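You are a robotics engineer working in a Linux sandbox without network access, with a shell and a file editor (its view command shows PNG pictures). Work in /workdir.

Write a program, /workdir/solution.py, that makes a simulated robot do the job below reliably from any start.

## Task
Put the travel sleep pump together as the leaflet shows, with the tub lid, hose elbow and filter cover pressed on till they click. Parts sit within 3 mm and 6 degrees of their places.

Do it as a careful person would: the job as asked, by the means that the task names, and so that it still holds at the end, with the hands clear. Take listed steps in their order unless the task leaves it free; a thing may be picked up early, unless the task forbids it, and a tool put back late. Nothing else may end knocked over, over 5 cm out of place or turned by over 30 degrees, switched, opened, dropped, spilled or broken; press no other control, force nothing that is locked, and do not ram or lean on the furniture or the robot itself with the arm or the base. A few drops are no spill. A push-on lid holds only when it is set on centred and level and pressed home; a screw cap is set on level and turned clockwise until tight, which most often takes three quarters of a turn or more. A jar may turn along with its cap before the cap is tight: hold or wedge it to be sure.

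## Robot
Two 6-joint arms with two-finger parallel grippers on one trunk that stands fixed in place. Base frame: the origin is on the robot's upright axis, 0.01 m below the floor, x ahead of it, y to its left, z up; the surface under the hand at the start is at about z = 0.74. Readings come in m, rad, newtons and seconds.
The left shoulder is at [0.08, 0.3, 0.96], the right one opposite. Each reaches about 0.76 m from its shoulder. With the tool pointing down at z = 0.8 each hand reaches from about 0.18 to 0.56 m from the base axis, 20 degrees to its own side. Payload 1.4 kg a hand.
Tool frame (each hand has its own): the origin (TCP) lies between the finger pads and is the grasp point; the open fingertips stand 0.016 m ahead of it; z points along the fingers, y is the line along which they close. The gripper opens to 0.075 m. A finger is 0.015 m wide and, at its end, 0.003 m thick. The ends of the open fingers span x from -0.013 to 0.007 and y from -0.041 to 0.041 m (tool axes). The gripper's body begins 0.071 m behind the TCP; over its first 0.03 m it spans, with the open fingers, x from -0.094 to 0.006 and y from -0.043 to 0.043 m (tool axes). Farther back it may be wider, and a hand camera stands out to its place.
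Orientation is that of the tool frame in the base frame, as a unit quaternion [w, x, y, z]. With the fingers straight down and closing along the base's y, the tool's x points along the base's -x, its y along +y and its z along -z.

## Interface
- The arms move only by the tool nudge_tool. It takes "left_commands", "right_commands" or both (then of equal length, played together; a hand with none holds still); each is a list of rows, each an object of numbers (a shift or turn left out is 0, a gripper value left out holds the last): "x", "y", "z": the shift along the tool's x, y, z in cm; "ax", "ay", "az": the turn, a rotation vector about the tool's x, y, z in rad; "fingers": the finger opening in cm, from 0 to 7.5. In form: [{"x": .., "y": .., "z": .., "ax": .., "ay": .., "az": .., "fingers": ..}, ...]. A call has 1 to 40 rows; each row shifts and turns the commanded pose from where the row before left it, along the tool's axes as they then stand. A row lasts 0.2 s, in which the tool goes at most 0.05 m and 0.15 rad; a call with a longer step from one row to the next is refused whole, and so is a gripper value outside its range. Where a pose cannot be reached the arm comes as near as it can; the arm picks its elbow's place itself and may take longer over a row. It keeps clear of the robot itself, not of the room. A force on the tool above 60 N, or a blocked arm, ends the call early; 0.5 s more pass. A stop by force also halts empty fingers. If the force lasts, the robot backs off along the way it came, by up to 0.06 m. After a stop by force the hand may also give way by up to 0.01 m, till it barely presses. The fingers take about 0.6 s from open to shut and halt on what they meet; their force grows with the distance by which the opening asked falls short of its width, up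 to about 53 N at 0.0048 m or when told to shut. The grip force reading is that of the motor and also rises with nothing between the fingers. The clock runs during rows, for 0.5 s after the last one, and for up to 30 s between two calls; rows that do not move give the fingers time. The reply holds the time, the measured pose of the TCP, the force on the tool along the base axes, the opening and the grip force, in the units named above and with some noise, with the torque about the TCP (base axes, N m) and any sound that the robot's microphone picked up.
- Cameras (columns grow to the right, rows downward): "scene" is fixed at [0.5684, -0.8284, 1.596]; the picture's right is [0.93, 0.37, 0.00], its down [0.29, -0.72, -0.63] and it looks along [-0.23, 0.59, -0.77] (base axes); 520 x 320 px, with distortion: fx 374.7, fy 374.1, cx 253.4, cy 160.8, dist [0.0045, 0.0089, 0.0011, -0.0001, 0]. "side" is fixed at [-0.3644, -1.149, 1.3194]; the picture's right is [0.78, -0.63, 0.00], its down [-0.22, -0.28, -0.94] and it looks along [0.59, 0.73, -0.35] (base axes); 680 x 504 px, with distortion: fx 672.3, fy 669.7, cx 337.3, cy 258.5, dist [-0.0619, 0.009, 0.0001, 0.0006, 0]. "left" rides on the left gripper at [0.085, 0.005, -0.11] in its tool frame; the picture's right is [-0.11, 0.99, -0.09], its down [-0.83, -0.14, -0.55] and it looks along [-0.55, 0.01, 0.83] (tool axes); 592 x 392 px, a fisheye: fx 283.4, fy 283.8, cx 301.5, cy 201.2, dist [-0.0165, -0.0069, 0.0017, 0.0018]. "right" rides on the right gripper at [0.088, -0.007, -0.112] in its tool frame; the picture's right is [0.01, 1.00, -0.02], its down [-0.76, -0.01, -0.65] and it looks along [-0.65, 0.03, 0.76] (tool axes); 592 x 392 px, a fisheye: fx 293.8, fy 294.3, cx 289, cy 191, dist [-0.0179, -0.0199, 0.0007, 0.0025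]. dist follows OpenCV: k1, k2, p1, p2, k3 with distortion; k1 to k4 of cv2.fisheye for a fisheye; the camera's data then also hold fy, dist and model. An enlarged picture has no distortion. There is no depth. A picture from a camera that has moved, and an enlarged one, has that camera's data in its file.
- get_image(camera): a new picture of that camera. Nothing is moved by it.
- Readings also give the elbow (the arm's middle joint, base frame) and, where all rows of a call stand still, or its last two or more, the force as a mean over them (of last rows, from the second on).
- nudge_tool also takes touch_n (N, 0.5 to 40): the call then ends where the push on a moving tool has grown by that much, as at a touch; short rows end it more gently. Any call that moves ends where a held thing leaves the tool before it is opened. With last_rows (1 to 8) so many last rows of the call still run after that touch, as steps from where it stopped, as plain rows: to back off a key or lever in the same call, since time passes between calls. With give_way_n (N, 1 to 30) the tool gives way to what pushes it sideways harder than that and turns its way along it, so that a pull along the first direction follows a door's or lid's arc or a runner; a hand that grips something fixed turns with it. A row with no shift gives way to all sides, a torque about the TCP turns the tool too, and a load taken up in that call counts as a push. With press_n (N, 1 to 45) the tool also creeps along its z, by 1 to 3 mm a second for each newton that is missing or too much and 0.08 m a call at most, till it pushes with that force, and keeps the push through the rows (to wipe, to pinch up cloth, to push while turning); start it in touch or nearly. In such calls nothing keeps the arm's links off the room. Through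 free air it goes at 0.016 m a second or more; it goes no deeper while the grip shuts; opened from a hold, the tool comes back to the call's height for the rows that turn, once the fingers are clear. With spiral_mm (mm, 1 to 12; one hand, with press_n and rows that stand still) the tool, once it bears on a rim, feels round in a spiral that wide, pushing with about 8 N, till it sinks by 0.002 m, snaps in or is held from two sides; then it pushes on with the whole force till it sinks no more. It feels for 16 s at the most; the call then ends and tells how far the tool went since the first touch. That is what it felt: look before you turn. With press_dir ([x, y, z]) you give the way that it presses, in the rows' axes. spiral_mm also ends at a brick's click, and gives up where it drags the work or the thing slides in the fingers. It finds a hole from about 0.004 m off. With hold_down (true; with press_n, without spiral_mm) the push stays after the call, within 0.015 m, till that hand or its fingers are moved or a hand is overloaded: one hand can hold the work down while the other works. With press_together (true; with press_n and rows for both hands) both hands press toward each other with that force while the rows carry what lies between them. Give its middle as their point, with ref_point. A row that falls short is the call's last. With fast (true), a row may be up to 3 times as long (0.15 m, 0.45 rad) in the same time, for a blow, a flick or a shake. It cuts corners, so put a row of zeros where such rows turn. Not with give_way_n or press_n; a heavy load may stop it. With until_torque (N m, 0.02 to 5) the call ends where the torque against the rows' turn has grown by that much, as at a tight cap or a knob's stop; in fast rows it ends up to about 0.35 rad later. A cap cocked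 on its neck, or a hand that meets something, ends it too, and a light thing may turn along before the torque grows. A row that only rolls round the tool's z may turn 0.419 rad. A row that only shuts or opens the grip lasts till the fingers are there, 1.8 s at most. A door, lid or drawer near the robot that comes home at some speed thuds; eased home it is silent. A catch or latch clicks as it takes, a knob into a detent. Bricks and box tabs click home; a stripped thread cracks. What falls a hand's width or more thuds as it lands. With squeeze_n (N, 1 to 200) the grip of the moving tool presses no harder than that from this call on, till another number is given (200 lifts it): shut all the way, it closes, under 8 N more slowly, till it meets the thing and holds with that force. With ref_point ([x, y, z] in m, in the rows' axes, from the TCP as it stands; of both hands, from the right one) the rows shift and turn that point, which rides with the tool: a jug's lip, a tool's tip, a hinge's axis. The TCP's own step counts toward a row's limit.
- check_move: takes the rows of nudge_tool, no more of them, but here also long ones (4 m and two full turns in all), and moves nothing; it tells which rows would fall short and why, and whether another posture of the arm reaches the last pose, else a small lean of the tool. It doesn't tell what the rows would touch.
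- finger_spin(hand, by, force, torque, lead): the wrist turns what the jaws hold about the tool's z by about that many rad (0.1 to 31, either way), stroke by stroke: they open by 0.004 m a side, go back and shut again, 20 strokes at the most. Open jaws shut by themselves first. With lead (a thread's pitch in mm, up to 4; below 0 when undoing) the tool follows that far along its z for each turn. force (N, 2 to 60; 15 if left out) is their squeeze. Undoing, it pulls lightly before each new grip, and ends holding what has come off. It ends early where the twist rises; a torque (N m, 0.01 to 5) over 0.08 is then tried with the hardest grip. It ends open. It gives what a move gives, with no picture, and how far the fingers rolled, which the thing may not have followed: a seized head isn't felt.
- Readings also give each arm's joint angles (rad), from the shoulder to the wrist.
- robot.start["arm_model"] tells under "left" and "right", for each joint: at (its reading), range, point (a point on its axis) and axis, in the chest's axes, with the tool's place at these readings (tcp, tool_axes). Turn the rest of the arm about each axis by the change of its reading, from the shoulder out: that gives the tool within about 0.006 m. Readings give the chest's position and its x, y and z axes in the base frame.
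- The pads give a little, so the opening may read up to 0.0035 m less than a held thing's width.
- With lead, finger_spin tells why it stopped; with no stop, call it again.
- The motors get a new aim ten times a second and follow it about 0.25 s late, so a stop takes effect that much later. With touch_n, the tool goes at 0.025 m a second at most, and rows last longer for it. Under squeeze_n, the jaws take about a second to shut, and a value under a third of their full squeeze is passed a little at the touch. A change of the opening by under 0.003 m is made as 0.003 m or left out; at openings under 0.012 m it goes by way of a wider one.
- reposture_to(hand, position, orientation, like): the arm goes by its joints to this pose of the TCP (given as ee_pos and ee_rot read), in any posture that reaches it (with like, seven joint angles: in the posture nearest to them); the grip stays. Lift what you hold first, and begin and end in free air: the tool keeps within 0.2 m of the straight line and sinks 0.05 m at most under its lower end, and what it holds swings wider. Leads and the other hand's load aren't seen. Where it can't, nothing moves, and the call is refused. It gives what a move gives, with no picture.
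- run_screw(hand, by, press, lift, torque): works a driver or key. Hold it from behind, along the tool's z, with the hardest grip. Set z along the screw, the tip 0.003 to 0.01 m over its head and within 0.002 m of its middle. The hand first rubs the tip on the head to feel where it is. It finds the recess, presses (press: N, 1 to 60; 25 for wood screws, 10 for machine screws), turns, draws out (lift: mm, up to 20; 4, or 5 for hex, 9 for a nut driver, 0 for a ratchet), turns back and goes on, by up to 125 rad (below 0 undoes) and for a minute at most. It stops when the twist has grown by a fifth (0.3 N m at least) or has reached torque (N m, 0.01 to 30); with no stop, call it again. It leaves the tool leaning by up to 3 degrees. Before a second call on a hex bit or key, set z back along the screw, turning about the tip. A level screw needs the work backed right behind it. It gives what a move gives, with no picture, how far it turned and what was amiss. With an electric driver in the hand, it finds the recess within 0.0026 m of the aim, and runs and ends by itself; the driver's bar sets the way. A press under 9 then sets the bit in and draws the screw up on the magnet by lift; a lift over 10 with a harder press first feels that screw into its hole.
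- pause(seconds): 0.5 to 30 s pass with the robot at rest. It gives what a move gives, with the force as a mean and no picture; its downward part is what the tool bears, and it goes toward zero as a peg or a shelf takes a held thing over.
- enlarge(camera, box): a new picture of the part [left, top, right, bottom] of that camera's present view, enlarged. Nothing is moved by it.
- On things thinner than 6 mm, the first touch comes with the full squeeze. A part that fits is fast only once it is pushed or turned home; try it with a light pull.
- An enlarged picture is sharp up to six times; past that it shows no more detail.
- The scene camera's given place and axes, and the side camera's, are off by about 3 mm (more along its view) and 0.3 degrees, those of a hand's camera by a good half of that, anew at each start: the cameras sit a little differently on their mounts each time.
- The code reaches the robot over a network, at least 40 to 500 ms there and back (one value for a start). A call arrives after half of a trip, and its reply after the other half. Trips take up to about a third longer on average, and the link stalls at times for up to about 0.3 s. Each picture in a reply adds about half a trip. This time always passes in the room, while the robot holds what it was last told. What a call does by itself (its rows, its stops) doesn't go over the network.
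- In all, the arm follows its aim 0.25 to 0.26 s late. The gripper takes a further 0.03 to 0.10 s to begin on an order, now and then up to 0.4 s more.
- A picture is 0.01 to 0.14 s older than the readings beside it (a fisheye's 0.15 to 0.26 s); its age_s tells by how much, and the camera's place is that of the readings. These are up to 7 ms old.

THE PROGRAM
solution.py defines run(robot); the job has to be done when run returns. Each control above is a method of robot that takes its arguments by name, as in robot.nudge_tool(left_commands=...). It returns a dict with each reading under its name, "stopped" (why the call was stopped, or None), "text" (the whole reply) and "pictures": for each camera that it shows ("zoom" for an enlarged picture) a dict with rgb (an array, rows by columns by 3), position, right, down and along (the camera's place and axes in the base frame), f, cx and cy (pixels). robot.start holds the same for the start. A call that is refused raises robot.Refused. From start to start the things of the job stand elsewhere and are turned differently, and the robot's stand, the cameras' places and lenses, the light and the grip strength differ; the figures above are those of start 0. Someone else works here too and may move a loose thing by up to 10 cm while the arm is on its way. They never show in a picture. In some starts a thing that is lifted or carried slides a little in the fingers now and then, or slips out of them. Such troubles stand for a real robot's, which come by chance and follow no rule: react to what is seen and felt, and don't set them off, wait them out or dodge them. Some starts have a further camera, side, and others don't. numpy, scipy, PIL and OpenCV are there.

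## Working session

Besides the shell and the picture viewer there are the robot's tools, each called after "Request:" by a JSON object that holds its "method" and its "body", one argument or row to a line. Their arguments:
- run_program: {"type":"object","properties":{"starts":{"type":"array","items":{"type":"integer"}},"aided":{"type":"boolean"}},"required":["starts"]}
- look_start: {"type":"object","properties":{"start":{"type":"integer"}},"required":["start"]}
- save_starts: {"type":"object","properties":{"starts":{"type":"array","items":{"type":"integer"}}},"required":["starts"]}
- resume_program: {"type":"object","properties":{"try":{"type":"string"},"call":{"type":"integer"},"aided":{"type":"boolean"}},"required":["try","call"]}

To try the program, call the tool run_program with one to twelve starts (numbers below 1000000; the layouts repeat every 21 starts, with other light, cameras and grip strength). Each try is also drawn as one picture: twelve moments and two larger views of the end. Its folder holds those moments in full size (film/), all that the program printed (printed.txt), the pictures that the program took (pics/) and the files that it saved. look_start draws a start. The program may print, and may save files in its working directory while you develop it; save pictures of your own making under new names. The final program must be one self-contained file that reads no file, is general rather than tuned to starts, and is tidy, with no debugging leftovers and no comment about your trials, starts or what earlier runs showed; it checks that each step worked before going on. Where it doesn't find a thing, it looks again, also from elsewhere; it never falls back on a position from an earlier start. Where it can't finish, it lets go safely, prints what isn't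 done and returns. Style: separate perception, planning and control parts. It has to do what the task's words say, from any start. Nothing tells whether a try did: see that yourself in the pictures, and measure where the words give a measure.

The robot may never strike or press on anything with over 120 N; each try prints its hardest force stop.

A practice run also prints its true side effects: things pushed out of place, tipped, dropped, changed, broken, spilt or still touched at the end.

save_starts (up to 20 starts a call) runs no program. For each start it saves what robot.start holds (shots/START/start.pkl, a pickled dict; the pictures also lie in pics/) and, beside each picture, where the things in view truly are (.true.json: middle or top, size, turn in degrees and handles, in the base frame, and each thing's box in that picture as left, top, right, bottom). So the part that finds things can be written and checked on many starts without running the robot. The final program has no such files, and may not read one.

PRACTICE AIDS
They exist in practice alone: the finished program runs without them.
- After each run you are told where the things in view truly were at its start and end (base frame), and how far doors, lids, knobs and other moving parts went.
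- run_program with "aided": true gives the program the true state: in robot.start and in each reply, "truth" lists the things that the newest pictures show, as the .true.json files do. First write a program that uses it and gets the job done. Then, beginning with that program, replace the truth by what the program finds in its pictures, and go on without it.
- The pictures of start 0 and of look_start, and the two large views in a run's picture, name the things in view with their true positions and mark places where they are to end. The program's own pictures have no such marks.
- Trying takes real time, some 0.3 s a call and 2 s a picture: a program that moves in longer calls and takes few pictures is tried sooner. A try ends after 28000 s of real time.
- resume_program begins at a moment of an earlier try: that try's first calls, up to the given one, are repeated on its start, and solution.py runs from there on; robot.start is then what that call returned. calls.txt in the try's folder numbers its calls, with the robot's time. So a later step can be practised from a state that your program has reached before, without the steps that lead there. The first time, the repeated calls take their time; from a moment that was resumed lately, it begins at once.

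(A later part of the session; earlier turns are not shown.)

```bash
cd /workdir && cat src/f_fit.py src/g_world.py src/h_eyes.py
```

```text
from e_things import *  # build: drop


def spread(shift, angle):
    """The covariance of a small motion (three shifts, three turns) with these deviations."""
    return np.diag(np.concatenate([np.broadcast_to(shift, 3), np.broadcast_to(angle, 3)]) ** 2)


def surprise(motion, doubt):
    return motion @ np.linalg.solve(doubt, motion)


class Body:
    """A shape at a size and a pose. Small motions of a body turn about its pivot, in outer axes."""

    def __init__(self, shape, scale, frame):
        self.shape, self.scale, self.pose = shape, scale, frame

    def at(self, frame):
        return Body(self.shape, self.scale, frame)

    def pivot(self):
        return apply(self.pose, self.shape.middle * self.scale)

    def points(self):
        return apply(self.pose, self.shape.points * self.scale)

    def blocks(self):
        return carry_planes(self.pose, self.shape.blocks * (1, 1, 1, self.scale))

    def moved(self, motion):
        return self.at(small_motion(motion, self.pivot()) @ self.pose)


def small_motion(motion, pivot):
    rotation = turn(motion[3:])
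    return pose(pivot + motion[:3] - rotation @ pivot, rotation)


class Contour:
    """Evenly spread points on those edges of a body that a picture should show."""

    def __init__(self, picture, body, blocks, count, cropped=True):
        shape = body.shape
        eye = picture.pose[:3, 3]
        sight = unit(apply(inverse(body.pose), eye) / body.scale - shape.ends[:, 0])
        facing = (np.einsum("nfk,nk->nf", shape.faces, sight) > 0).sum(axis=1)
        weights = np.where(facing == 1, shape.weights[:, 0], np.where(facing == 2, shape.weights[:, 1], 0))
        edges = np.flatnonzero(weights if weights.any() else weights + 1)
        ends = apply(body.pose, shape.ends[edges] * body.scale)
        along = ends[:, 1] - ends[:, 0]
        lengths = np.linalg.norm(np.cross(along, unit(ends[:, 0] - eye)), axis=1) + 1e-9
        totals = np.cumsum(lengths)
        stations = (np.arange(count) + 0.5) * totals[-1] / count
        index = np.searchsorted(totals, stations)
        shares = (totals[index] - stations) / lengths[index]
        points = ends[index, 1] - along[index] * shares[:, None]
        pixels = picture.project(points)
        shown = np.all((pixels > 3) & (pixels < picture.size - 4), axis=1) | (not cropped)
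        shown[shown] = ~hidden(eye, points[shown], np.vstack([body.blocks(), blocks]))
        index, self.shares = index[shown], shares[shown]
        self.edges, self.points, self.pixels = edges[index], points[shown], pixels[shown]
        self.weights = weights[self.edges]
        self.tones = np.where(facing[self.edges] == 1, shape.tones[self.edges], 0)
        self.tangents = unit(picture.project(self.points + 1e-4 * unit(along[index])) - self.pixels)
        self.normals = self.tangents[:, ::-1] * (1, -1)
        outward = picture.project(self.points + 1e-4 * shape.outward[self.edges] @ body.pose[:3, :3].T) - self.pixels
        self.normals *= np.where((outward * self.normals).sum(axis=1) < 0, -1, 1)[:, None]
        local = apply(inverse(picture.pose), self.points)
        across = self.normals * picture.focal / local[:, 2:]
        self.pulls = np.column_stack([across, -(across * local[:, :2]).sum(axis=1) / local[:, 2]]) @ picture.pose[:3, :3].T
        self.zoom = np.linalg.norm(self.pulls, axis=1)
        self.pulls /= self.zoom[:, None]
        self.spacing, self.contrast = totals[-1] / count, shape.contrast

    def rates(self, pivot):
        """How far each point goes across its edge, in metres as seen, for a small motion."""
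        return np.hstack([self.pulls, np.cross(self.points - pivot, self.pulls)])

    def profiles(self, picture, reach, steps):
        """The strength (0 to 1) of edges in the picture at even steps across each point, and the steps."""
        offsets = np.linspace(-reach, reach, steps)
        step = offsets[1] - offsets[0]
        if not len(self.points):
            return np.zeros((0, steps), np.float32), offsets
        slopes, floor = picture.slopes(step * np.median(self.zoom))
        centres = self.pixels[:, None] + (self.normals * self.zoom[:, None])[:, None] * offsets[:, None]
        change = 0
        for along in np.linspace(-0.4, 0.4, 5) * min(self.spacing, 4 * MM):
            places = (centres + (self.tangents * (along * self.zoom)[:, None])[:, None]).astype(np.float32)
            for axis in (0, 1):
                change = change + (cv2.remap(slopes[axis], places, None, cv2.INTER_LINEAR)
                                   * self.normals[:, axis, None, None].astype(np.float32) / 5)
        power = np.linalg.norm(change, axis=2)
        power[change[..., 0] * self.tones[:, None] > 0.5 * power] *= 0.15
        return power / (floor * self.contrast), offsets

    def peaks(self, picture, reach, keep=5):
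        """Offsets and strengths (0 to 1) of the clearest edges near each point."""
        power, offsets = self.profiles(picture, reach, 41)
        before, here, after = power[:, :-2], power[:, 1:-1], power[:, 2:]
        heights = np.where((here >= before) & (here > after), here, 0)
        between = 0.5 * (before - after) / np.minimum(before - 2 * here + after, -1e-6)
        places = offsets[1:-1] + np.clip(between, -0.5, 0.5) * (offsets[1] - offsets[0])
        best = np.argsort(-heights, axis=1)[:, :keep]
        heights = np.take_along_axis(heights, best, axis=1)
        strengths = heights ** 2 / (heights ** 2 + 2.0) * (0.6 + 0.4 * heights / (heights[:, :1] + 1e-6))
        return np.take_along_axis(places, best, axis=1), strengths


class Evidence:
    """Edges found near the contours of bodies that move as one, linear in that motion."""

    def __init__(self, views, pivot, reach, count):
        self.contours = [Contour(picture, body, blocks, count) for picture, body, blocks in views]
        found = [contour.peaks(view[0], reach) for contour, view in zip(self.contours, views)]
        self.places = np.vstack([places for places, _ in found]).astype(np.float32)
        self.strengths = np.vstack([strengths for _, strengths in found]).astype(np.float32)
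        self.rates = np.vstack([contour.rates(pivot) for contour in self.contours])
        self.weights = np.concatenate([contour.weights for contour in self.contours])
        self.noise = np.hypot(0.12 * MM, 0.5 / np.concatenate([contour.zoom for contour in self.contours]))

    def _matches(self, motions, width):
        misses = self.places - (motions @ self.rates.T).astype(np.float32)[..., None]
        widths = np.maximum(width, 1.5 * self.noise).astype(np.float32)[:, None]
        return misses, self.strengths * np.exp(-0.5 * np.minimum((misses / widths) ** 2, 60)), widths[:, 0]

    def support(self, motions, width):
        """The share of the contour that lies on edges after each of these motions."""
        return self._matches(motions, width)[1].max(axis=-1) @ self.weights / max(self.weights.sum(), 1e-9)

    def all_round(self, motion, width):
        """Above 0 where most of the contour lies on edges in each direction, and not only along one."""
        normals = np.vstack([contour.normals for contour in self.contours])
        gains = self.weights * (self._matches(motion, width)[1].max(axis=-1) - 0.5) / max(self.weights.sum(), 1e-9)
        return 2 * np.linalg.eigvalsh((normals.T * gains) @ normals)[0]

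    def improve(self, motions, width, prior, prior_information):
        """One robust least-squares step for each motion; also gives the information in the edges."""
        misses, matches, widths = self._matches(motions, width)
        matches = matches * self.strengths
        shares = matches / (matches.sum(axis=-1, keepdims=True) + 0.15)
        worth = self.weights / widths ** 2 * min(1.0, 60 * len(self.contours) / max(len(widths), 1))
        information = (self.rates.T * (shares.sum(axis=-1) * worth)[:, None]) @ self.rates
        pull = ((shares * misses).sum(axis=-1) * worth) @ self.rates + (prior - motions) @ prior_information
        return motions + np.linalg.solve(information + prior_information, pull[..., None])[..., 0], information


class Fit:
    """The motion that lays bodies onto their edges in the pictures.

    `views` holds (picture, body, blocks that may hide it); `doubt` is the covariance of the motion."""

    def __init__(self, views, doubt, pivot=None, count=260):
        self.pivot = views[0][1].pivot() if pivot is None else pivot
        prior_information = np.linalg.inv(doubt)
        rates = np.vstack([Contour(*view, 60).rates(self.pivot) for view in views] + [np.zeros((1, 6))])
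        reach = np.clip(2.5 * np.sqrt(np.percentile(((rates @ doubt) * rates).sum(axis=1), 90)), 2 * MM, 20 * MM)
        random = np.random.default_rng(0)
        total = np.zeros(6)
        scatter = doubt
        while True:
            self.motion = small_motion(total, self.pivot)
            self.evidence = Evidence([(picture, body.at(self.motion @ body.pose), blocks)
                                      for picture, body, blocks in views], self.pivot + total[:3], reach, count)
            tries = random.standard_normal((int(reach / MM * 60), 6)) @ np.linalg.cholesky(scatter).T
            tries = tries[np.argsort(-self.evidence.support(tries, reach / 8))[:len(tries) // 25]]
            tries[-1] = 0
            for width in reach / np.array([6, 8, 10, 14, 18, 18]):
                tries, information = self.evidence.improve(tries, width, -total, prior_information)
            supports = self.evidence.support(tries, reach / 18)
            surprises = (((tries + total) @ prior_information) * (tries + total)).sum(axis=1)
            best = np.argmax(supports - 0.002 * surprises)
            total = total + tries[best]
            if reach <= 1.5 * MM:
                break
            reach = max(reach / 3, 1.5 * MM)
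            rates = self.evidence.rates
            scatter = np.linalg.inv(prior_information + rates.T @ rates / (len(rates) + 1) / (reach / 8) ** 2)
        self.vector = total
        self.motion = small_motion(total, self.pivot)
        self.information = information[best]
        self.support = float(self.evidence.support(tries[best], 0.3 * MM))
        self.all_round = self.evidence.all_round(tries[best], 0.3 * MM)
        self.shown = len(self.evidence.weights) / (count * len(views))
        self.body = views[0][1].at(self.motion @ views[0][1].pose)
from f_fit import *  # build: drop


class Frame:
    """A rigid frame with an uncertain pose in its parent; its six numbers are a small motion about `middle`."""

    size = 6

    def __init__(self, parent, anchor, middle=np.zeros(3)):
        self.parent, self.anchor, self.middle = parent, anchor, middle

    def local(self, change):
        return small_motion(change, apply(self.anchor, self.middle)) @ self.anchor

    def absorb(self, change):
        self.anchor = self.local(change)

    def pose(self):
        return self.parent.pose() @ self.anchor if self.parent else self.anchor


class Arm:
    """An arm's readings, and the errors that lie between them and where the tool truly is."""

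    OFFSETS, SAG, BASE, WOBBLE = (slice(start, start + 6) for start in range(0, 24, 6))
    WOBBLE_SPREAD = np.array([1.5 * MM] * 3 + [0.35 * DEG] * 3)
    SPREAD = np.array([0.02, 0.02, 0.02, 0.05, 0.045, 0.04, 1e-4, 0.03, 0.03, 0.08, 0.08, 1e-4,
                       0.01, 0.004, 0.004, 0.01, 0.015, 0.003, *WOBBLE_SPREAD])
    WEIGHT_AT = np.array([-0.04, 0, -0.1])
    size, parent = len(SPREAD), None

    def __init__(self, name, start):
        self.name = name
        self.kinematics = Kinematics(start["arm_model"][name], np.array(start["chest position"]))
        self.errors = np.zeros(self.size)
        self.posture = self.home = self.kinematics.solve(self.read_tool(start))
        self.opening = start[name + "_opening"]
        self.mount = inverse(self.read_tool(start)) @ Picture(start["pictures"][name]).pose
        self.bulk = Bulk(self.mount)

    def read_tool(self, reply):
        rotation = Rotation.from_quat(np.roll(reply[self.name + "_ee_rot"], -1))
        return pose(reply[self.name + "_ee_pos"], rotation.as_matrix())

    def _slack(self, postures, errors):
        return errors[self.OFFSETS] + errors[self.SAG] * self.kinematics.levers(postures, self.WEIGHT_AT)[..., 2]

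    def frames(self, postures, change=0):
        """The true poses of the tool and of the links at these readings."""
        errors = self.errors + change
        base = small_motion(errors[self.BASE], self.kinematics.foot)
        true = postures + self._slack(postures, errors)
        tools = base @ self.kinematics.forward(true) @ small_motion(errors[self.WOBBLE], np.zeros(3))
        return tools, base @ self.kinematics.links(true)

    def solve(self, tools):
        """The readings at which the tool truly has these poses, and their margins (below 0: out of reach)."""
        base = small_motion(self.errors[self.BASE], self.kinematics.foot)
        true = self.kinematics.solve(inverse(base) @ tools @ inverse(small_motion(self.errors[self.WOBBLE], np.zeros(3))))
        postures = true - self._slack(true - self.errors[self.OFFSETS], self.errors)
        return postures, np.minimum(self.kinematics.margin(postures), self.kinematics.margin(true) + 0.05)

    def local(self, change):
        return self.frames(self.posture, change)[0]

    def absorb(self, change):
        self.errors = self.errors + change

    def pose(self):
        return self.local(0)

    def blocks(self, posture=None):
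        return self.bulk.blocks(*self.frames(self.posture if posture is None else posture), self.opening)

    def skin(self, postures, openings):
        return self.bulk.skin(*self.frames(postures), openings)

    def room_to_itself(self, postures):
        """How much nearer the hand may come to its own upper arm."""
        tools = inverse(self.kinematics.links(postures)[:, 0]) @ self.kinematics.forward(postures)
        planes = np.array(self.bulk.links[0].planes)
        return (apply(tools, self.bulk.outermost) @ planes[:, :3].T - planes[:, 3]).max(axis=2).min(axis=1) - 10 * MM


class World:
    """What is believed of the arms, the cameras and the things: a Kalman filter over all their errors.

    The first number of the state is the size of the things against their nominal one."""

    def __init__(self, start):
        self.scale = 1.0
        self.covariance = np.array([[0.05 ** 2]])
        self.spans = {}
        self.arms = {hand: Arm(hand, start) for hand in HANDS}
        self.cameras, self.things = {}, {}
        for arm in self.arms.values():
            self._enrol(arm, np.diag(arm.SPREAD ** 2))
        for name, data in start["pictures"].items():
            arm = self.arms.get(name)
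            self.cameras[name] = Frame(arm, arm.mount if arm else Picture(data).pose)
            self._enrol(self.cameras[name], spread(2.5 * MM, 0.2 * DEG) if arm else spread(4 * MM, 0.35 * DEG))
        across = np.concatenate([arm.skin(arm.posture[None], WIDEST)[0, :, 1] for arm in self.arms.values()])
        self.free_sides = across.min() - 15 * MM, across.max() + 15 * MM    # no wall stands between these

    def _enrol(self, frame, doubt):
        if frame not in self.spans:
            self.spans[frame] = slice(len(self.covariance), len(self.covariance) + frame.size)
            self.covariance = np.pad(self.covariance, (0, frame.size))
        span = self.spans[frame]
        self.covariance[span], self.covariance[:, span] = 0, 0
        self.covariance[span, span] = doubt

    def put(self, name, frame, doubt, parent=None):
        """Takes a thing to be at this pose from now on, riding on the parent; the doubt is in the parent's axes."""
        thing = self.things.setdefault(name, Frame(None, frame, SHAPES[name].middle * self.size_of(name)))
        thing.parent, thing.anchor = parent, inverse(parent.pose()) @ frame if parent else frame
        self._enrol(thing, doubt)

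    def forget(self, name):
        self.things.pop(name, None)

    def loosen(self, name, doubt):
        span = self.spans[self.things[name]]
        self.covariance[span, span] += doubt

    def size_of(self, name):
        return 1.0 if name == LEAFLET else self.scale

    def body(self, name):
        return Body(SHAPES[name], self.size_of(name), self.things[name].pose())

    def other(self, arm):
        return next(other for other in self.arms.values() if other is not arm)

    def held_by(self, arm):
        return next((name for name, thing in self.things.items() if thing.parent is arm), None)

    def holder(self, name):
        return next((arm for arm in self.arms.values() if self.held_by(arm) == name), None)

    def table_height(self):
        return self.things[PUMP].pose()[2, 3]

    def seats(self, part):
        return self.things[PUMP].pose() @ poses((part.seat + part.symmetries[:, :3, 3]) * self.scale,
                                                part.symmetries[:, :3, :3])

    def nearest_seat(self, part, frame):
        return min(self.seats(part), key=lambda seat: gap(seat, frame)[1])

    def move_arm(self, arm, posture):
        """A new reading. The part of the arm's error that no model explains fades as the joints travel."""
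        kept = math.exp(-np.abs(posture - arm.posture).sum() / 0.8)
        arm.posture = posture
        arm.errors[arm.WOBBLE] *= kept
        wobble = np.arange(len(self.covariance))[self.spans[arm]][arm.WOBBLE]
        self.covariance[wobble] *= kept
        self.covariance[:, wobble] *= kept
        self.covariance[wobble, wobble] += (1 - kept ** 2) * arm.WOBBLE_SPREAD ** 2

    def rates(self, frame, pivot):
        """The small motion of a frame, about the pivot, for a change in each number of the state."""
        rates = np.zeros((6, len(self.covariance)))
        while frame:
            outer = frame.parent.pose() if frame.parent else np.eye(4)
            back = inverse(frame.pose())
            for column, change in enumerate(np.eye(frame.size) * 1e-5, self.spans[frame].start):
                motion = (outer @ frame.local(change) @ back - np.eye(4)) / 1e-5
                rates[:, column] = [*apply(motion, pivot), motion[2, 1], motion[0, 2], motion[1, 0]]
            frame = frame.parent
        return rates

    def seen_rates(self, name, camera):
        """The same for a thing as a camera sees it: a larger thing looks like a nearer one."""
        pivot, eye = self.body(name).pivot(), self.cameras[camera]
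        rates = self.rates(self.things[name], pivot) - self.rates(eye, pivot)
        rates[:3, 0] = (eye.pose() - self.things[name].pose())[:3, 3] / self.scale * (name != LEAFLET)
        return rates

    def doubt(self, rates):
        return rates @ self.covariance @ rates.T

    def learn(self, rates, motion, noise, keep_doubt=False):
        gain = np.linalg.solve(self.doubt(rates) + noise, rates @ self.covariance).T
        change = gain @ motion
        if not keep_doubt:
            rest = np.eye(len(change)) - gain @ rates
            self.covariance = rest @ self.covariance @ rest.T + gain @ noise @ gain.T
        self.scale += change[0]
        for frame, span in self.spans.items():
            frame.absorb(change[span])
from g_world import *  # build: drop

NO_BLOCKS = np.zeros((0, 6, 4))
LEAST_SUPPORT = 0.5     # the share of a thing's contour that has to lie on edges for it to count as seen
LEAST_SHOWN = 0.2
MOST_SURPRISE = 40      # in squared standard deviations


class Eyes:
    """Takes pictures and lets the world learn from what they show."""

    def __init__(self, robot, world):
        self.robot, self.world = robot, world
        self.lenses = {camera: Picture(data) for camera, data in robot.start["pictures"].items()}
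        self.casts = {camera: lens.colour_cast() for camera, lens in self.lenses.items()}

    def take(self, camera, box=None):
        if box is None:
            picture = Picture(self.robot.get_image(camera=camera)["pictures"][camera])
        else:
            picture = Picture(self.robot.enlarge(camera=camera, box=[float(side) for side in box])["pictures"]["zoom"])
        if camera in HANDS:
            arm = self.world.arms[camera]
            self.world.move_arm(arm, arm.kinematics.solve(picture.pose @ inverse(arm.mount)))
        picture.camera, picture.cast, picture.pose = camera, self.casts[camera], self.world.cameras[camera].pose()
        picture.screens = np.vstack([arm.blocks() for arm in self.world.arms.values()])
        return picture

    def lens(self, camera):
        self.lenses[camera].pose = self.world.cameras[camera].pose()
        return self.lenses[camera]

    def close_up(self, camera, points, border):
        """An enlarged picture of these points with a border around them."""
        lens = self.lens(camera)
        pixels = np.clip(lens.project(points), 0, lens.size)
        low, high = pixels.min(axis=0), pixels.max(axis=0)
        border = border * lens.focal[0] / np.linalg.norm(points.mean(axis=0) - lens.pose[:3, 3])
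        half = np.minimum(np.maximum((high - low) / 2 + border, lens.size / 12), (190, lens.size[1] / 2))
        middle = np.clip((low + high) / 2, half, lens.size - half)
        return self.take(camera, [*(middle - half), *(middle + half)])

    def blocks(self, without=None):
        """The bulk of all that may hide a thing."""
        return np.vstack([arm.blocks() for arm in self.world.arms.values()]
                         + [self.world.body(name).blocks() for name, thing in self.world.things.items()
                            if name != without])

    def share_in_view(self, camera, name):
        return len(Contour(self.lens(camera), self.world.body(name), self.blocks(name), 100).points) / 100

    def _learn(self, fit, doubt, rates, eye, radius):
        """Hands a fit to the filter, unless it is too weak or too far from what was expected."""
        if fit.shown < LEAST_SHOWN or fit.support < LEAST_SUPPORT:
            return False
        information = fit.information + np.linalg.inv(spread(0.1, 1))
        motion = np.linalg.solve(information, (fit.information + np.linalg.inv(doubt)) @ fit.vector)
        sight = np.pad(fit.pivot - eye, (0, 3))
        noise = (np.linalg.inv(information) + np.outer(sight, sight) * (0.15 * MM / radius) ** 2
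                 + spread(0.15 * MM + 0.0003 * np.linalg.norm(sight), 0.25 * MM / radius))
        if surprise(motion, self.world.doubt(rates) + noise) > MOST_SURPRISE:
            return False
        self.world.learn(rates, motion, noise)
        return True

    def measure(self, picture, name, doubt=None):
        """Fits a thing to a picture; tells whether it was seen where it should be."""
        picture.pose = self.world.cameras[picture.camera].pose()
        body, rates = self.world.body(name), self.world.seen_rates(name, picture.camera)
        if doubt is None:
            doubt = 2 * self.world.doubt(rates) + spread(0.7 * MM, 0.5 * DEG)
        fit = Fit([(picture, body, self.blocks(name))], doubt)
        return self._learn(fit, doubt, rates, picture.pose[:3, 3], body.shape.radius)

    def look_at(self, name, cameras):
        """Measures a thing with those of the cameras that face it. Tells whether any saw it; None if none could."""
        seen = []
        for camera in cameras:
            if camera in self.lenses and self.share_in_view(camera, name) > LEAST_SHOWN:
                seen.append(self.measure(self.close_up(camera, self.world.body(name).points(), 20 * MM), name))
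        return any(seen) if seen else None

    def find_own_fingers(self, hand):
        """Measures how the hand's camera truly sits, by where it sees the fingertips."""
        arm, camera = self.world.arms[hand], self.world.cameras[hand]
        shape = fingertip_shape(arm.opening)
        picture = self.close_up(hand, apply(arm.pose(), shape.points), 8 * MM)
        picture.pose = camera.pose()
        pivot = arm.pose()[:3, 3]
        rates = self.world.rates(arm, pivot) - self.world.rates(camera, pivot)
        doubt = 2 * self.world.doubt(rates)
        fit = Fit([(picture, Body(shape, 1.0, arm.pose()), NO_BLOCKS)], doubt, pivot)
        return self._learn(fit, doubt, rates, picture.pose[:3, 3], shape.radius)
```

```bash
cd /workdir && cat src/j_planner.py src/k_paths.py
```

```text
from i_search import *  # build: drop

# ======================================================================================
# Planning: grasps, viewpoints and paths that are in reach and touch nothing.
# ======================================================================================

HOVER = 45 * MM             # how far above a grasp the hand stops to look
ROOMY = 4.0                 # a clearance of this many allowances is as good as any


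def wide_opening(width):
    return np.minimum(width + 20 * MM, WIDEST)


def loose_opening(width):
    return np.maximum(width + 6 * MM, 12.5 * MM)


class Obstacles:
    """All that one arm has to keep clear of."""

    def __init__(self, world, arm, without=(), with_other_arm=True):
        self.table, self.shoulder = world.table_height(), np.abs(arm.kinematics.foot)
        self.groups = []
        for name in world.things:
            if name not in without and name != world.held_by(arm):
                self.add(world.body(name))
        for other in world.arms.values():
            if with_other_arm and other is not arm:
                self.add_arm(other, other.posture, 15 * MM)
        sides = [thing.pose()[1, 3] + side * (0.45 if name == PUMP else 0.16)
                 for name, thing in world.things.items() if not thing.parent for side in (1, -1)]
        world.free_sides = self.sides = min(*sides, *world.free_sides), max(*sides, *world.free_sides)

    def add(self, body):
        self._add_group(body.blocks(), apply(body.pose, body.shape.points * body.scale), 30 * MM)

    def add_arm(self, arm, posture, berth):
        self._add_group(arm.blocks(posture) + (0, 0, 0, berth), arm.skin(posture[None], WIDEST)[0], berth + 45 * MM)

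    def _add_group(self, blocks, points, reach):
        self.groups.append((blocks.astype(np.float32), points.min(axis=0) - reach, points.max(axis=0) + reach))

    def distances(self, points):
        """How far points are from the nearest obstacle, at the least."""
        x, y, z = flat = np.ascontiguousarray(points.reshape(-1, 3).T, np.float32)
        beam, post = np.maximum(x - 0.16, z - 0.90), np.maximum(x - 0.06, np.abs(y) - 0.06)
        shoulders = np.maximum(np.hypot(x - self.shoulder[0], np.abs(y) - self.shoulder[1]), z - self.shoulder[2]) - 0.055
        nearest = np.minimum.reduce([z - self.table, y - self.sides[0], self.sides[1] - y, beam, post, shoulders])
        for blocks, low, high in self.groups:
            near = np.flatnonzero((z < high[2]) & (y > low[1]) & (y < high[1]) & (x > low[0]) & (x < high[0]))
            nearest[near] = np.minimum(nearest[near], block_distances(blocks, flat[:, near].T))
        return nearest.reshape(points.shape[:-1])

    def clearance(self, arm, postures, openings, floor=0.0, extra=0.0):
        """For each posture, the least ratio of a skin point's distance to its allowance (below 1: too near)."""
        if not len(postures):
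            return np.zeros(0)
        points, allowance = arm.skin(postures, openings), arm.bulk.allowance
        floors = np.where(allowance > 3 * MM, 0, floor)
        distances = np.minimum(self.distances(points), points[..., 2] - floors)
        distances[:, 0] = np.minimum(distances[:, 0], arm.room_to_itself(postures))
        return np.minimum((distances / (allowance + np.reshape(extra, (-1, 1)))).min(axis=1), ROOMY)


class Grasps:
    """Many ways to hold a part: poses of the tool in the part's frame, with a cost for a weak hold.

    If the part is held, the last of them is the present hold."""

    def __init__(self, world, part, frames, random, count=50000):
        found = []
        for grip in part.grips:
            tools = self._sample(grip.half * world.scale, random, count // len(part.grips))
            place = pose(grip.at * world.scale, grip.axes)
            tools = tools[np.any([maybe_in_reach(arm, frame @ place @ tools)
                                  for arm in world.arms.values() for frame in frames], axis=0)]
            costs = grip.penalty + np.concatenate([self._weakness(batch, grip.half * world.scale, place)
                                                   for batch in np.array_split(tools, 1 + len(tools) // 200)])
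            holds = np.isfinite(costs)
            found.append((place @ tools[holds], costs[holds], np.full(holds.sum(), grip.width * world.scale)))
        if world.holder(part.name):
            found.append(([inverse(world.things[part.name].anchor)], [0], [world.holder(part.name).opening + MM]))
        self.tools, self.costs, self.widths = (np.concatenate(column) for column in zip(*found))

    @staticmethod
    def _sample(half, random, count):
        """Tool poses that lay a point of the pads' middle line on a point of the patch."""
        rotations = turns(1, random.uniform(0, 2 * math.pi, count)) @ turns(2, math.pi * random.integers(2, size=count))
        contacts = np.insert(random.uniform(-1, 1, (count, 2)) * half, 1, 0, axis=1)
        pads = np.array([0.5, 0, 16]) * MM + random.uniform(2.5 * MM, 12 * MM, (count, 1)) * (-0.2, 0, -1)
        return poses(contacts - (rotations @ pads[..., None])[..., 0], rotations)

    @staticmethod
    def _weakness(tools, halves, place):
        """A hold is weak where the pads cover little of the patch, or do so far from the part's axis."""
        grid = np.meshgrid(*(np.linspace(-half, half, 1 + int(half / (0.8 * MM))) for half in halves))
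        patch = np.insert(np.reshape(grid, (2, -1)).T, 1, 0, axis=1)
        across, _, along = np.moveaxis(apply(inverse(tools).astype(np.float32), patch.astype(np.float32)), -1, 0) / MM
        covered = (along < 14) & (along > -10) & (across < 4.5) & (across > np.maximum(-11, along / 2 - 11))
        shares = covered / np.maximum(covered.sum(axis=1, keepdims=True), 1)
        centres = shares @ patch
        extent = np.sqrt(np.maximum(shares @ (patch ** 2).sum(axis=1) - (centres ** 2).sum(axis=1), 0))
        lever = np.linalg.norm(apply(place, centres)[:, :2], axis=1)
        return np.where(extent > 0.5 * MM, 5 * MM / (extent + 0.5 * MM) + lever / (50 * MM), np.inf).astype(np.float32)


def maybe_in_reach(arm, tools):
    """A quick test that leaves the arm's errors out and is generous for it."""
    likely = tools[:, 2, 2] < 0.1
    likely[likely] = arm.kinematics.margin(arm.kinematics.solve(shifted(tools[likely], (-20 * MM, 0, 0)))) > -0.15
    return likely


def reach_costs(arm, tools, lift):
    """The cost of working at tool poses that must also be in reach when lifted."""
    costs = np.full(len(tools), np.inf)
    likely = np.flatnonzero(maybe_in_reach(arm, tools))
    margin = np.minimum(arm.solve(tools[likely])[1], arm.solve(shifted(tools[likely], lift * UP))[1])
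    tilt = np.arccos(np.clip(-tools[likely, 2, 2], -1, 1))
    costs[likely] = np.where(margin > 0.05, 0.08 / np.maximum(margin, 0.05) + 0.5 * tilt ** 2, np.inf)
    return costs


class Station:
    """A pose at which a part is taken or left, with what each grasp costs there for each arm.

    The costs first tell only of reach; `check` adds what a grasp would come near."""

    def __init__(self, world, part, grasps, frame, seat=False, penalty=0.0):
        self.world, self.part, self.grasps, self.seat, self.penalty = world, part, grasps, seat, penalty
        self.body = Body(part.shape, world.scale, frame)
        lift = part.lead + 20 * MM if seat else HOVER
        self.costs = np.float32([reach_costs(arm, frame @ grasps.tools, lift) for arm in world.arms.values()])
        self.checked = np.zeros(self.costs.shape, bool)
        self.shorts = np.zeros_like(self.costs)

    def check(self, hands, grasps):
        shares = np.array([0, 0.5, 1] if self.seat else [0])
        for hand, arm in enumerate(self.world.arms.values()):
            chosen = grasps[(hands == hand) & ~self.checked[hands, grasps]]
            if len(chosen):
                clearance = np.array([self._clearance(arm, chosen, share * self.part.short) for share in shares])
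                costs = np.where(clearance >= 1, 1.2 / np.maximum(clearance, 1), np.inf) + 0.4 * shares[:, None]
                self.costs[hand, chosen] += costs.min(axis=0)
                self.shorts[hand, chosen] = shares[costs.argmin(axis=0)] * self.part.short
                self.checked[hand, chosen] = True

    def _clearance(self, arm, chosen, short):
        body = self.body.at(shifted(self.body.pose, short * UP))
        tools, widths = body.pose @ self.grasps.tools[chosen], self.grasps.widths[chosen]
        others, everything = (Obstacles(self.world, arm, [self.part.name], with_other_arm=False) for _ in range(2))
        everything.add(body)
        lowest = apply(self.body.pose, self.body.shape.points * self.body.scale)[:, 2].min()
        floor = 0 if self.seat else lowest - 1.5 * MM
        others.table = everything.table = min(others.table, lowest - 1.5 * MM)
        opened = loose_opening(widths) if self.seat else wide_opening(widths)
        clearance = np.full(len(tools), ROOMY)
        for obstacles, openings, lift in ((everything, loose_opening(widths) + MM, 0), (others, widths, 0),
                                          (others, opened, 0), (everything, opened, 0),
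                                          (everything, opened, 12 * MM), (everything, opened, 30 * MM)):
            left = np.flatnonzero(clearance >= 1)
            if not len(left):
                break
            found = obstacles.clearance(arm, arm.solve(shifted(tools[left], lift * UP))[0], openings[left], floor)
            clearance[left] = np.minimum(clearance[left], found if obstacles is others else ROOMY * (found >= 1))
        return clearance


class Leg:
    """One carry of a part, from station to station, by the best grasp. It costs infinitely much if there is none."""

    def __init__(self, start, end):
        self.start, self.end = start, end
        grasps = start.grasps
        while True:
            costs = self.bounds(start, end)
            hands, chosen = np.unravel_index(np.argsort(costs, axis=None)[:60], costs.shape)
            self.cost = costs[hands[0], chosen[0]]
            if np.isinf(self.cost) or (start.checked & end.checked)[hands[0], chosen[0]]:
                break
            for station in (end, start):
                open_ones = np.isfinite(start.costs[hands, chosen] + end.costs[hands, chosen])
                station.check(hands[open_ones], chosen[open_ones])
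        self.arm = start.world.arms[HANDS[hands[0]]]
        self.grasp, self.width = grasps.tools[chosen[0]], grasps.widths[chosen[0]]
        self.short = float(end.shorts[hands[0], chosen[0]])

    @staticmethod
    def bounds(start, end):
        return start.costs + end.costs + start.grasps.costs + end.penalty


class Router:
    """Finds how to bring a part to its seat: in one carry, or by setting it down to take it anew."""

    SET_DOWN = 1.0      # what setting a part down costs beyond the two carries

    def __init__(self, world, part, random):
        self.world, self.part = world, part
        self.grasps = Grasps(world, part, [world.body(part.name).pose, *world.seats(part)], random)
        self.seats = [Station(world, part, self.grasps, seat, seat=True) for seat in world.seats(part)]
        self.start = Station(world, part, self.grasps, world.body(part.name).pose)
        if world.holder(part.name):
            self.start.costs[:], self.start.checked[:] = np.inf, True
            self.start.costs[HANDS.index(world.holder(part.name).name), -1] = 0

    def stops(self):
        return [Station(self.world, self.part, self.grasps, frame, penalty=self.SET_DOWN + 0.15 / steadiness)
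                for frame, steadiness in table_poses(self.world, self.part)]

    def set_down(self):
        """The best carry to the bare table, or None."""
        legs = (Leg(self.start, stop) for stop in self.stops)
        return min((leg for leg in legs if np.isfinite(leg.cost)), key=lambda leg: leg.cost, default=None)

    def legs(self):
        start = self.start
        routes = [self._direct(start)]
        if self._cost(routes[0]) > 8:
            routes.append(self._by_stop(start, self._direct, self._direct_bound))
        if np.isinf(min(map(self._cost, routes))):
            routes.append(self._by_stop(start, lambda stop: self._by_stop(stop, self._direct, self._direct_bound),
                                        lambda stop: 1 - stop.body.pose[2, 2], wanted=1))
        best = min(routes, key=self._cost)
        return best if np.isfinite(self._cost(best)) else []

    @staticmethod
    def _cost(route):
        return sum(leg.cost for leg in route) if route else np.inf

    def _direct(self, start):
        return [min((Leg(start, seat) for seat in self.seats), key=lambda leg: leg.cost)]

    def _direct_bound(self, start):
        return min(Leg.bounds(start, seat).min() for seat in self.seats)

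    def _by_stop(self, start, onward, onward_bound, wanted=6):
        untried, routes = list(self.stops), []
        while untried and len(routes) < wanted:
            bounds = [Leg.bounds(start, stop).min() + onward_bound(stop) for stop in untried]
            if np.isinf(min(bounds)):
                break
            first = Leg(start, untried.pop(np.argmin(bounds)))
            route = [first, *onward(first.end)] if np.isfinite(first.cost) else []
            if len(route) > 1 and np.isfinite(self._cost(route)):
                routes.append(route)
        return min(routes, key=self._cost, default=[])


def table_poses(world, part):
    """Poses in which a part can be set down on the bare table, and how steady each is."""
    pump = world.body(PUMP).pivot()
    spots = np.mgrid[max(0.26, pump[0] - 0.24):0.46:0.01, pump[1] - 0.42:pump[1] + 0.42:0.01].reshape(2, -1).T
    blocks = np.vstack([world.body(name).blocks() for name in world.things if name != part.name])
    points = np.insert(spots, 2, world.table_height() + 5 * MM, axis=1)
    room = block_distances(blocks, points) - part.shape.radius
    spots, room = spots[room > 15 * MM], room[room > 15 * MM]
    if not len(spots):
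        return []
    chosen = {np.argmin(np.linalg.norm(spots - wish, axis=1) - 1.5 * np.minimum(room, 60 * MM))
              for wish in ((0.3, 0), (0.36, 0.2), (0.36, -0.2))}
    found = []
    for index, (rotation, height, steadiness) in itertools.product(chosen, part.rests):
        if steadiness > 0.12 and rotation[2, 2] > -0.9 or rotation[2, 2] > 0.9:
            for heading in np.arange(0, 360, 30) * DEG:
                turned = turns(2, heading) @ rotation
                foot = spots[index] - (turned @ part.shape.middle)[:2]
                found.append((pose((*foot, world.table_height() + height * world.scale), turned), steadiness))
    return found
from j_planner import *  # build: drop


def raised(arm, posture, rise):
    """A posture with the tool that much higher, and drawn in if it has to be."""
    tool = arm.frames(posture)[0]
    inward = unit((arm.kinematics.foot - tool[:3, 3]) * (1, 1, 0))
    for height, draw in itertools.product((rise, rise / 2), (0, 0.015, 0.03, 0.06, -0.03, -0.06)):
        lifted, margin = arm.solve(shifted(tool, height * UP + draw * inward))
        if margin > 0.02:
            return lifted
    return posture


def fill_in(postures, step):
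    """Postures along straight lines in joint space, with no joint turning more than a step between them."""
    return np.vstack([np.linspace(first, second, 2 + int(np.abs((second - first) * (1, 1, 1, 0.6, 0.6, 0.4)).max() / step))
                      for first, second in zip(postures, postures[1:])])


def path_clearance(world, arm, obstacles, waypoints):
    """The least clearance along a path; more room is asked for the farther it is from its ends."""
    postures = fill_in(waypoints, 0.03)
    tools = arm.frames(postures)[0]
    from_ends = np.minimum(*(np.abs(postures - end).max(axis=1) for end in postures[[0, -1]]))
    extra = np.clip(0.06 * (from_ends - 0.05), 0, 15 * MM)
    clearance = obstacles.clearance(arm, postures, arm.opening, extra=extra)
    held = world.held_by(arm)
    if held:
        points = apply(tools @ world.things[held].anchor, SHAPES[held].points * world.scale)
        clearance = np.minimum(clearance, obstacles.distances(points).min(axis=1) / (3 * MM + extra))
    return clearance[from_ends > 0.02].min(initial=ROOMY)


def plan_path(world, arm, goal, random):
    """Waypoints from the arm's posture to the goal, or None if no way is free."""
    obstacles = Obstacles(world, arm)
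    start = arm.posture
    heights = [arm.frames(end)[0][2, 3] - world.table_height() for end in (start, goal)]

    def candidates():
        if np.abs(goal - start).max() < 0.4 or min(heights) > 0.15:
            yield [start, goal]
        for detours, level in itertools.product((0, 12), (0.13, 0.18, 0.24)):
            first, last = (raised(arm, end, max(level - height, 15 * MM)) for end, height in zip((start, goal), heights))
            if not detours:
                yield [start, first, last, goal]
            for _ in range(detours):
                middle = (first + last) / 2 + random.normal((0, -0.3, 0.1, 0, 0, 0), 0.25)
                if arm.kinematics.margin(middle) > 0.02:
                    yield [start, first, middle, last, goal]

    best = 0.5, None
    for waypoints in candidates():
        best = max(best, (path_clearance(world, arm, obstacles, waypoints), waypoints), key=lambda entry: entry[0])
        if best[0] >= 1:
            break
    return best[1]


def plan_viewpoint(world, arm, points, distance, random, busy=(), unlike=()):
    """A posture from which the arm's camera sees the points, from about that distance.

    It stays clear of the other arm in each of the `busy` postures, and in the last of them it looks past
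    that arm. `unlike` holds lines of sight from which the new one should differ. Failing that, it only keeps away."""
    count, centre = 6000, points.mean(axis=0)
    rotations = (turns(2, random.uniform(0, 2 * math.pi, count)) @ turns(1, random.uniform(0, 1.2, count))
                 @ turns(2, random.uniform(0, 2 * math.pi, count)) @ FINGERS_DOWN)
    ranges = distance * np.exp(random.uniform(-0.3, 0.8, count))
    sights = unit(random.uniform((-0.6, -0.6, 1), (0.6, -0.25, 1), (count, 3)))
    tools = poses(centre - (rotations @ apply(arm.mount, sights * ranges[:, None])[..., None])[..., 0], rotations)
    postures, margins = arm.solve(tools)
    eyes = (tools @ arm.mount)[:, :3, 3]
    costs = np.abs(np.log(ranges / distance)) + 0.12 * np.abs(postures - arm.posture).sum(axis=1)
    local = apply(inverse(tools @ arm.mount), points[::4])
    across, down = np.moveaxis(local[..., :2] / local[..., 2:], -1, 0)
    costs += 3 * np.mean((np.abs(across) > 1.2) | (down < -0.7) | (down > 0.05), axis=1)
    costs += 4 * np.maximum(0.7 - unit(eyes - centre)[:, 2], 0)
    for sight in unlike:
        costs += 1.5 * (unit(centre - eyes) @ unit(sight)) ** 4
    safe = (margins > 0.08) & (tools[:, 2, 3] > world.table_height() + 0.13) & (tools[:, 0, 3] < 0.55)
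    order = np.flatnonzero(safe)[np.argsort(costs[safe])]
    other = world.other(arm)
    obstacles = Obstacles(world, arm)
    for posture in busy:
        obstacles.add_arm(other, posture, 45 * MM)
    screens = np.vstack([other.blocks(busy[-1] if len(busy) else None), world.body(PUMP).blocks()])
    for batch in np.array_split(order, len(order) // 60 + 1):
        batch = batch[obstacles.clearance(arm, postures[batch], WIDEST, extra=15 * MM) >= 1]
        if len(batch):
            return postures[min(batch, key=lambda index: costs[index] + 2 * hidden(eyes[index], points, screens).mean())]
    retreats = arm.home + np.outer(np.linspace(-0.8, 0.8, 9), (1, 0, 0, 0, 0, 0)) - (0, 0.3, 0, 0, 0, 0)
    return retreats[np.argmax(obstacles.clearance(arm, retreats, WIDEST, extra=15 * MM))]


def tool_on_spot(rotations, spot):
    """Tool poses whose lowest fingertip corner lies on the spot."""
    corners = rotations @ TIP_CORNERS.T
    second = np.clip(0.5 + (corners[..., 2:, 0] - corners[..., 2:, 1]) / (2 * MM), 0, 1)
    return poses(spot - corners[..., 0] * (1 - second) - corners[..., 1] * second, rotations)


def plan_push(world, name, spot, opening, random):
    """The arm and the turn of its tool for pushing down on a spot of a thing, or None."""
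    count, options = 3000, []
    rotations = turns(2, random.uniform(0, 2 * math.pi, count)) @ turns(1, random.uniform(-1.1, 0.5, count)) @ FINGERS_DOWN
    tools = tool_on_spot(rotations, spot)
    for arm in world.arms.values():
        postures = arm.solve(tools)[0]
        wrist_levers = np.linalg.norm(arm.kinematics.levers(postures, TIP_CORNERS[1])[:, 3:, 2], axis=1)
        costs = reach_costs(arm, tools, 25 * MM) + wrist_levers / 0.1
        best = np.argsort(costs)[:150]
        clearance = np.minimum(Obstacles(world, arm, [name], False).clearance(arm, postures[best], opening), 3 * Obstacles(
            world, arm, [], False).clearance(arm, arm.solve(shifted(tools[best], 2 * MM * UP))[0], opening) - 1)
        costs = costs[best] + np.where(clearance >= 1, 1 / np.maximum(clearance, 1), np.inf)
        options.append((costs.min(), arm, rotations[best[costs.argmin()]]))
    cost, arm, rotation = min(options, key=lambda option: option[0])
    return (arm, rotation) if np.isfinite(cost) else None
```

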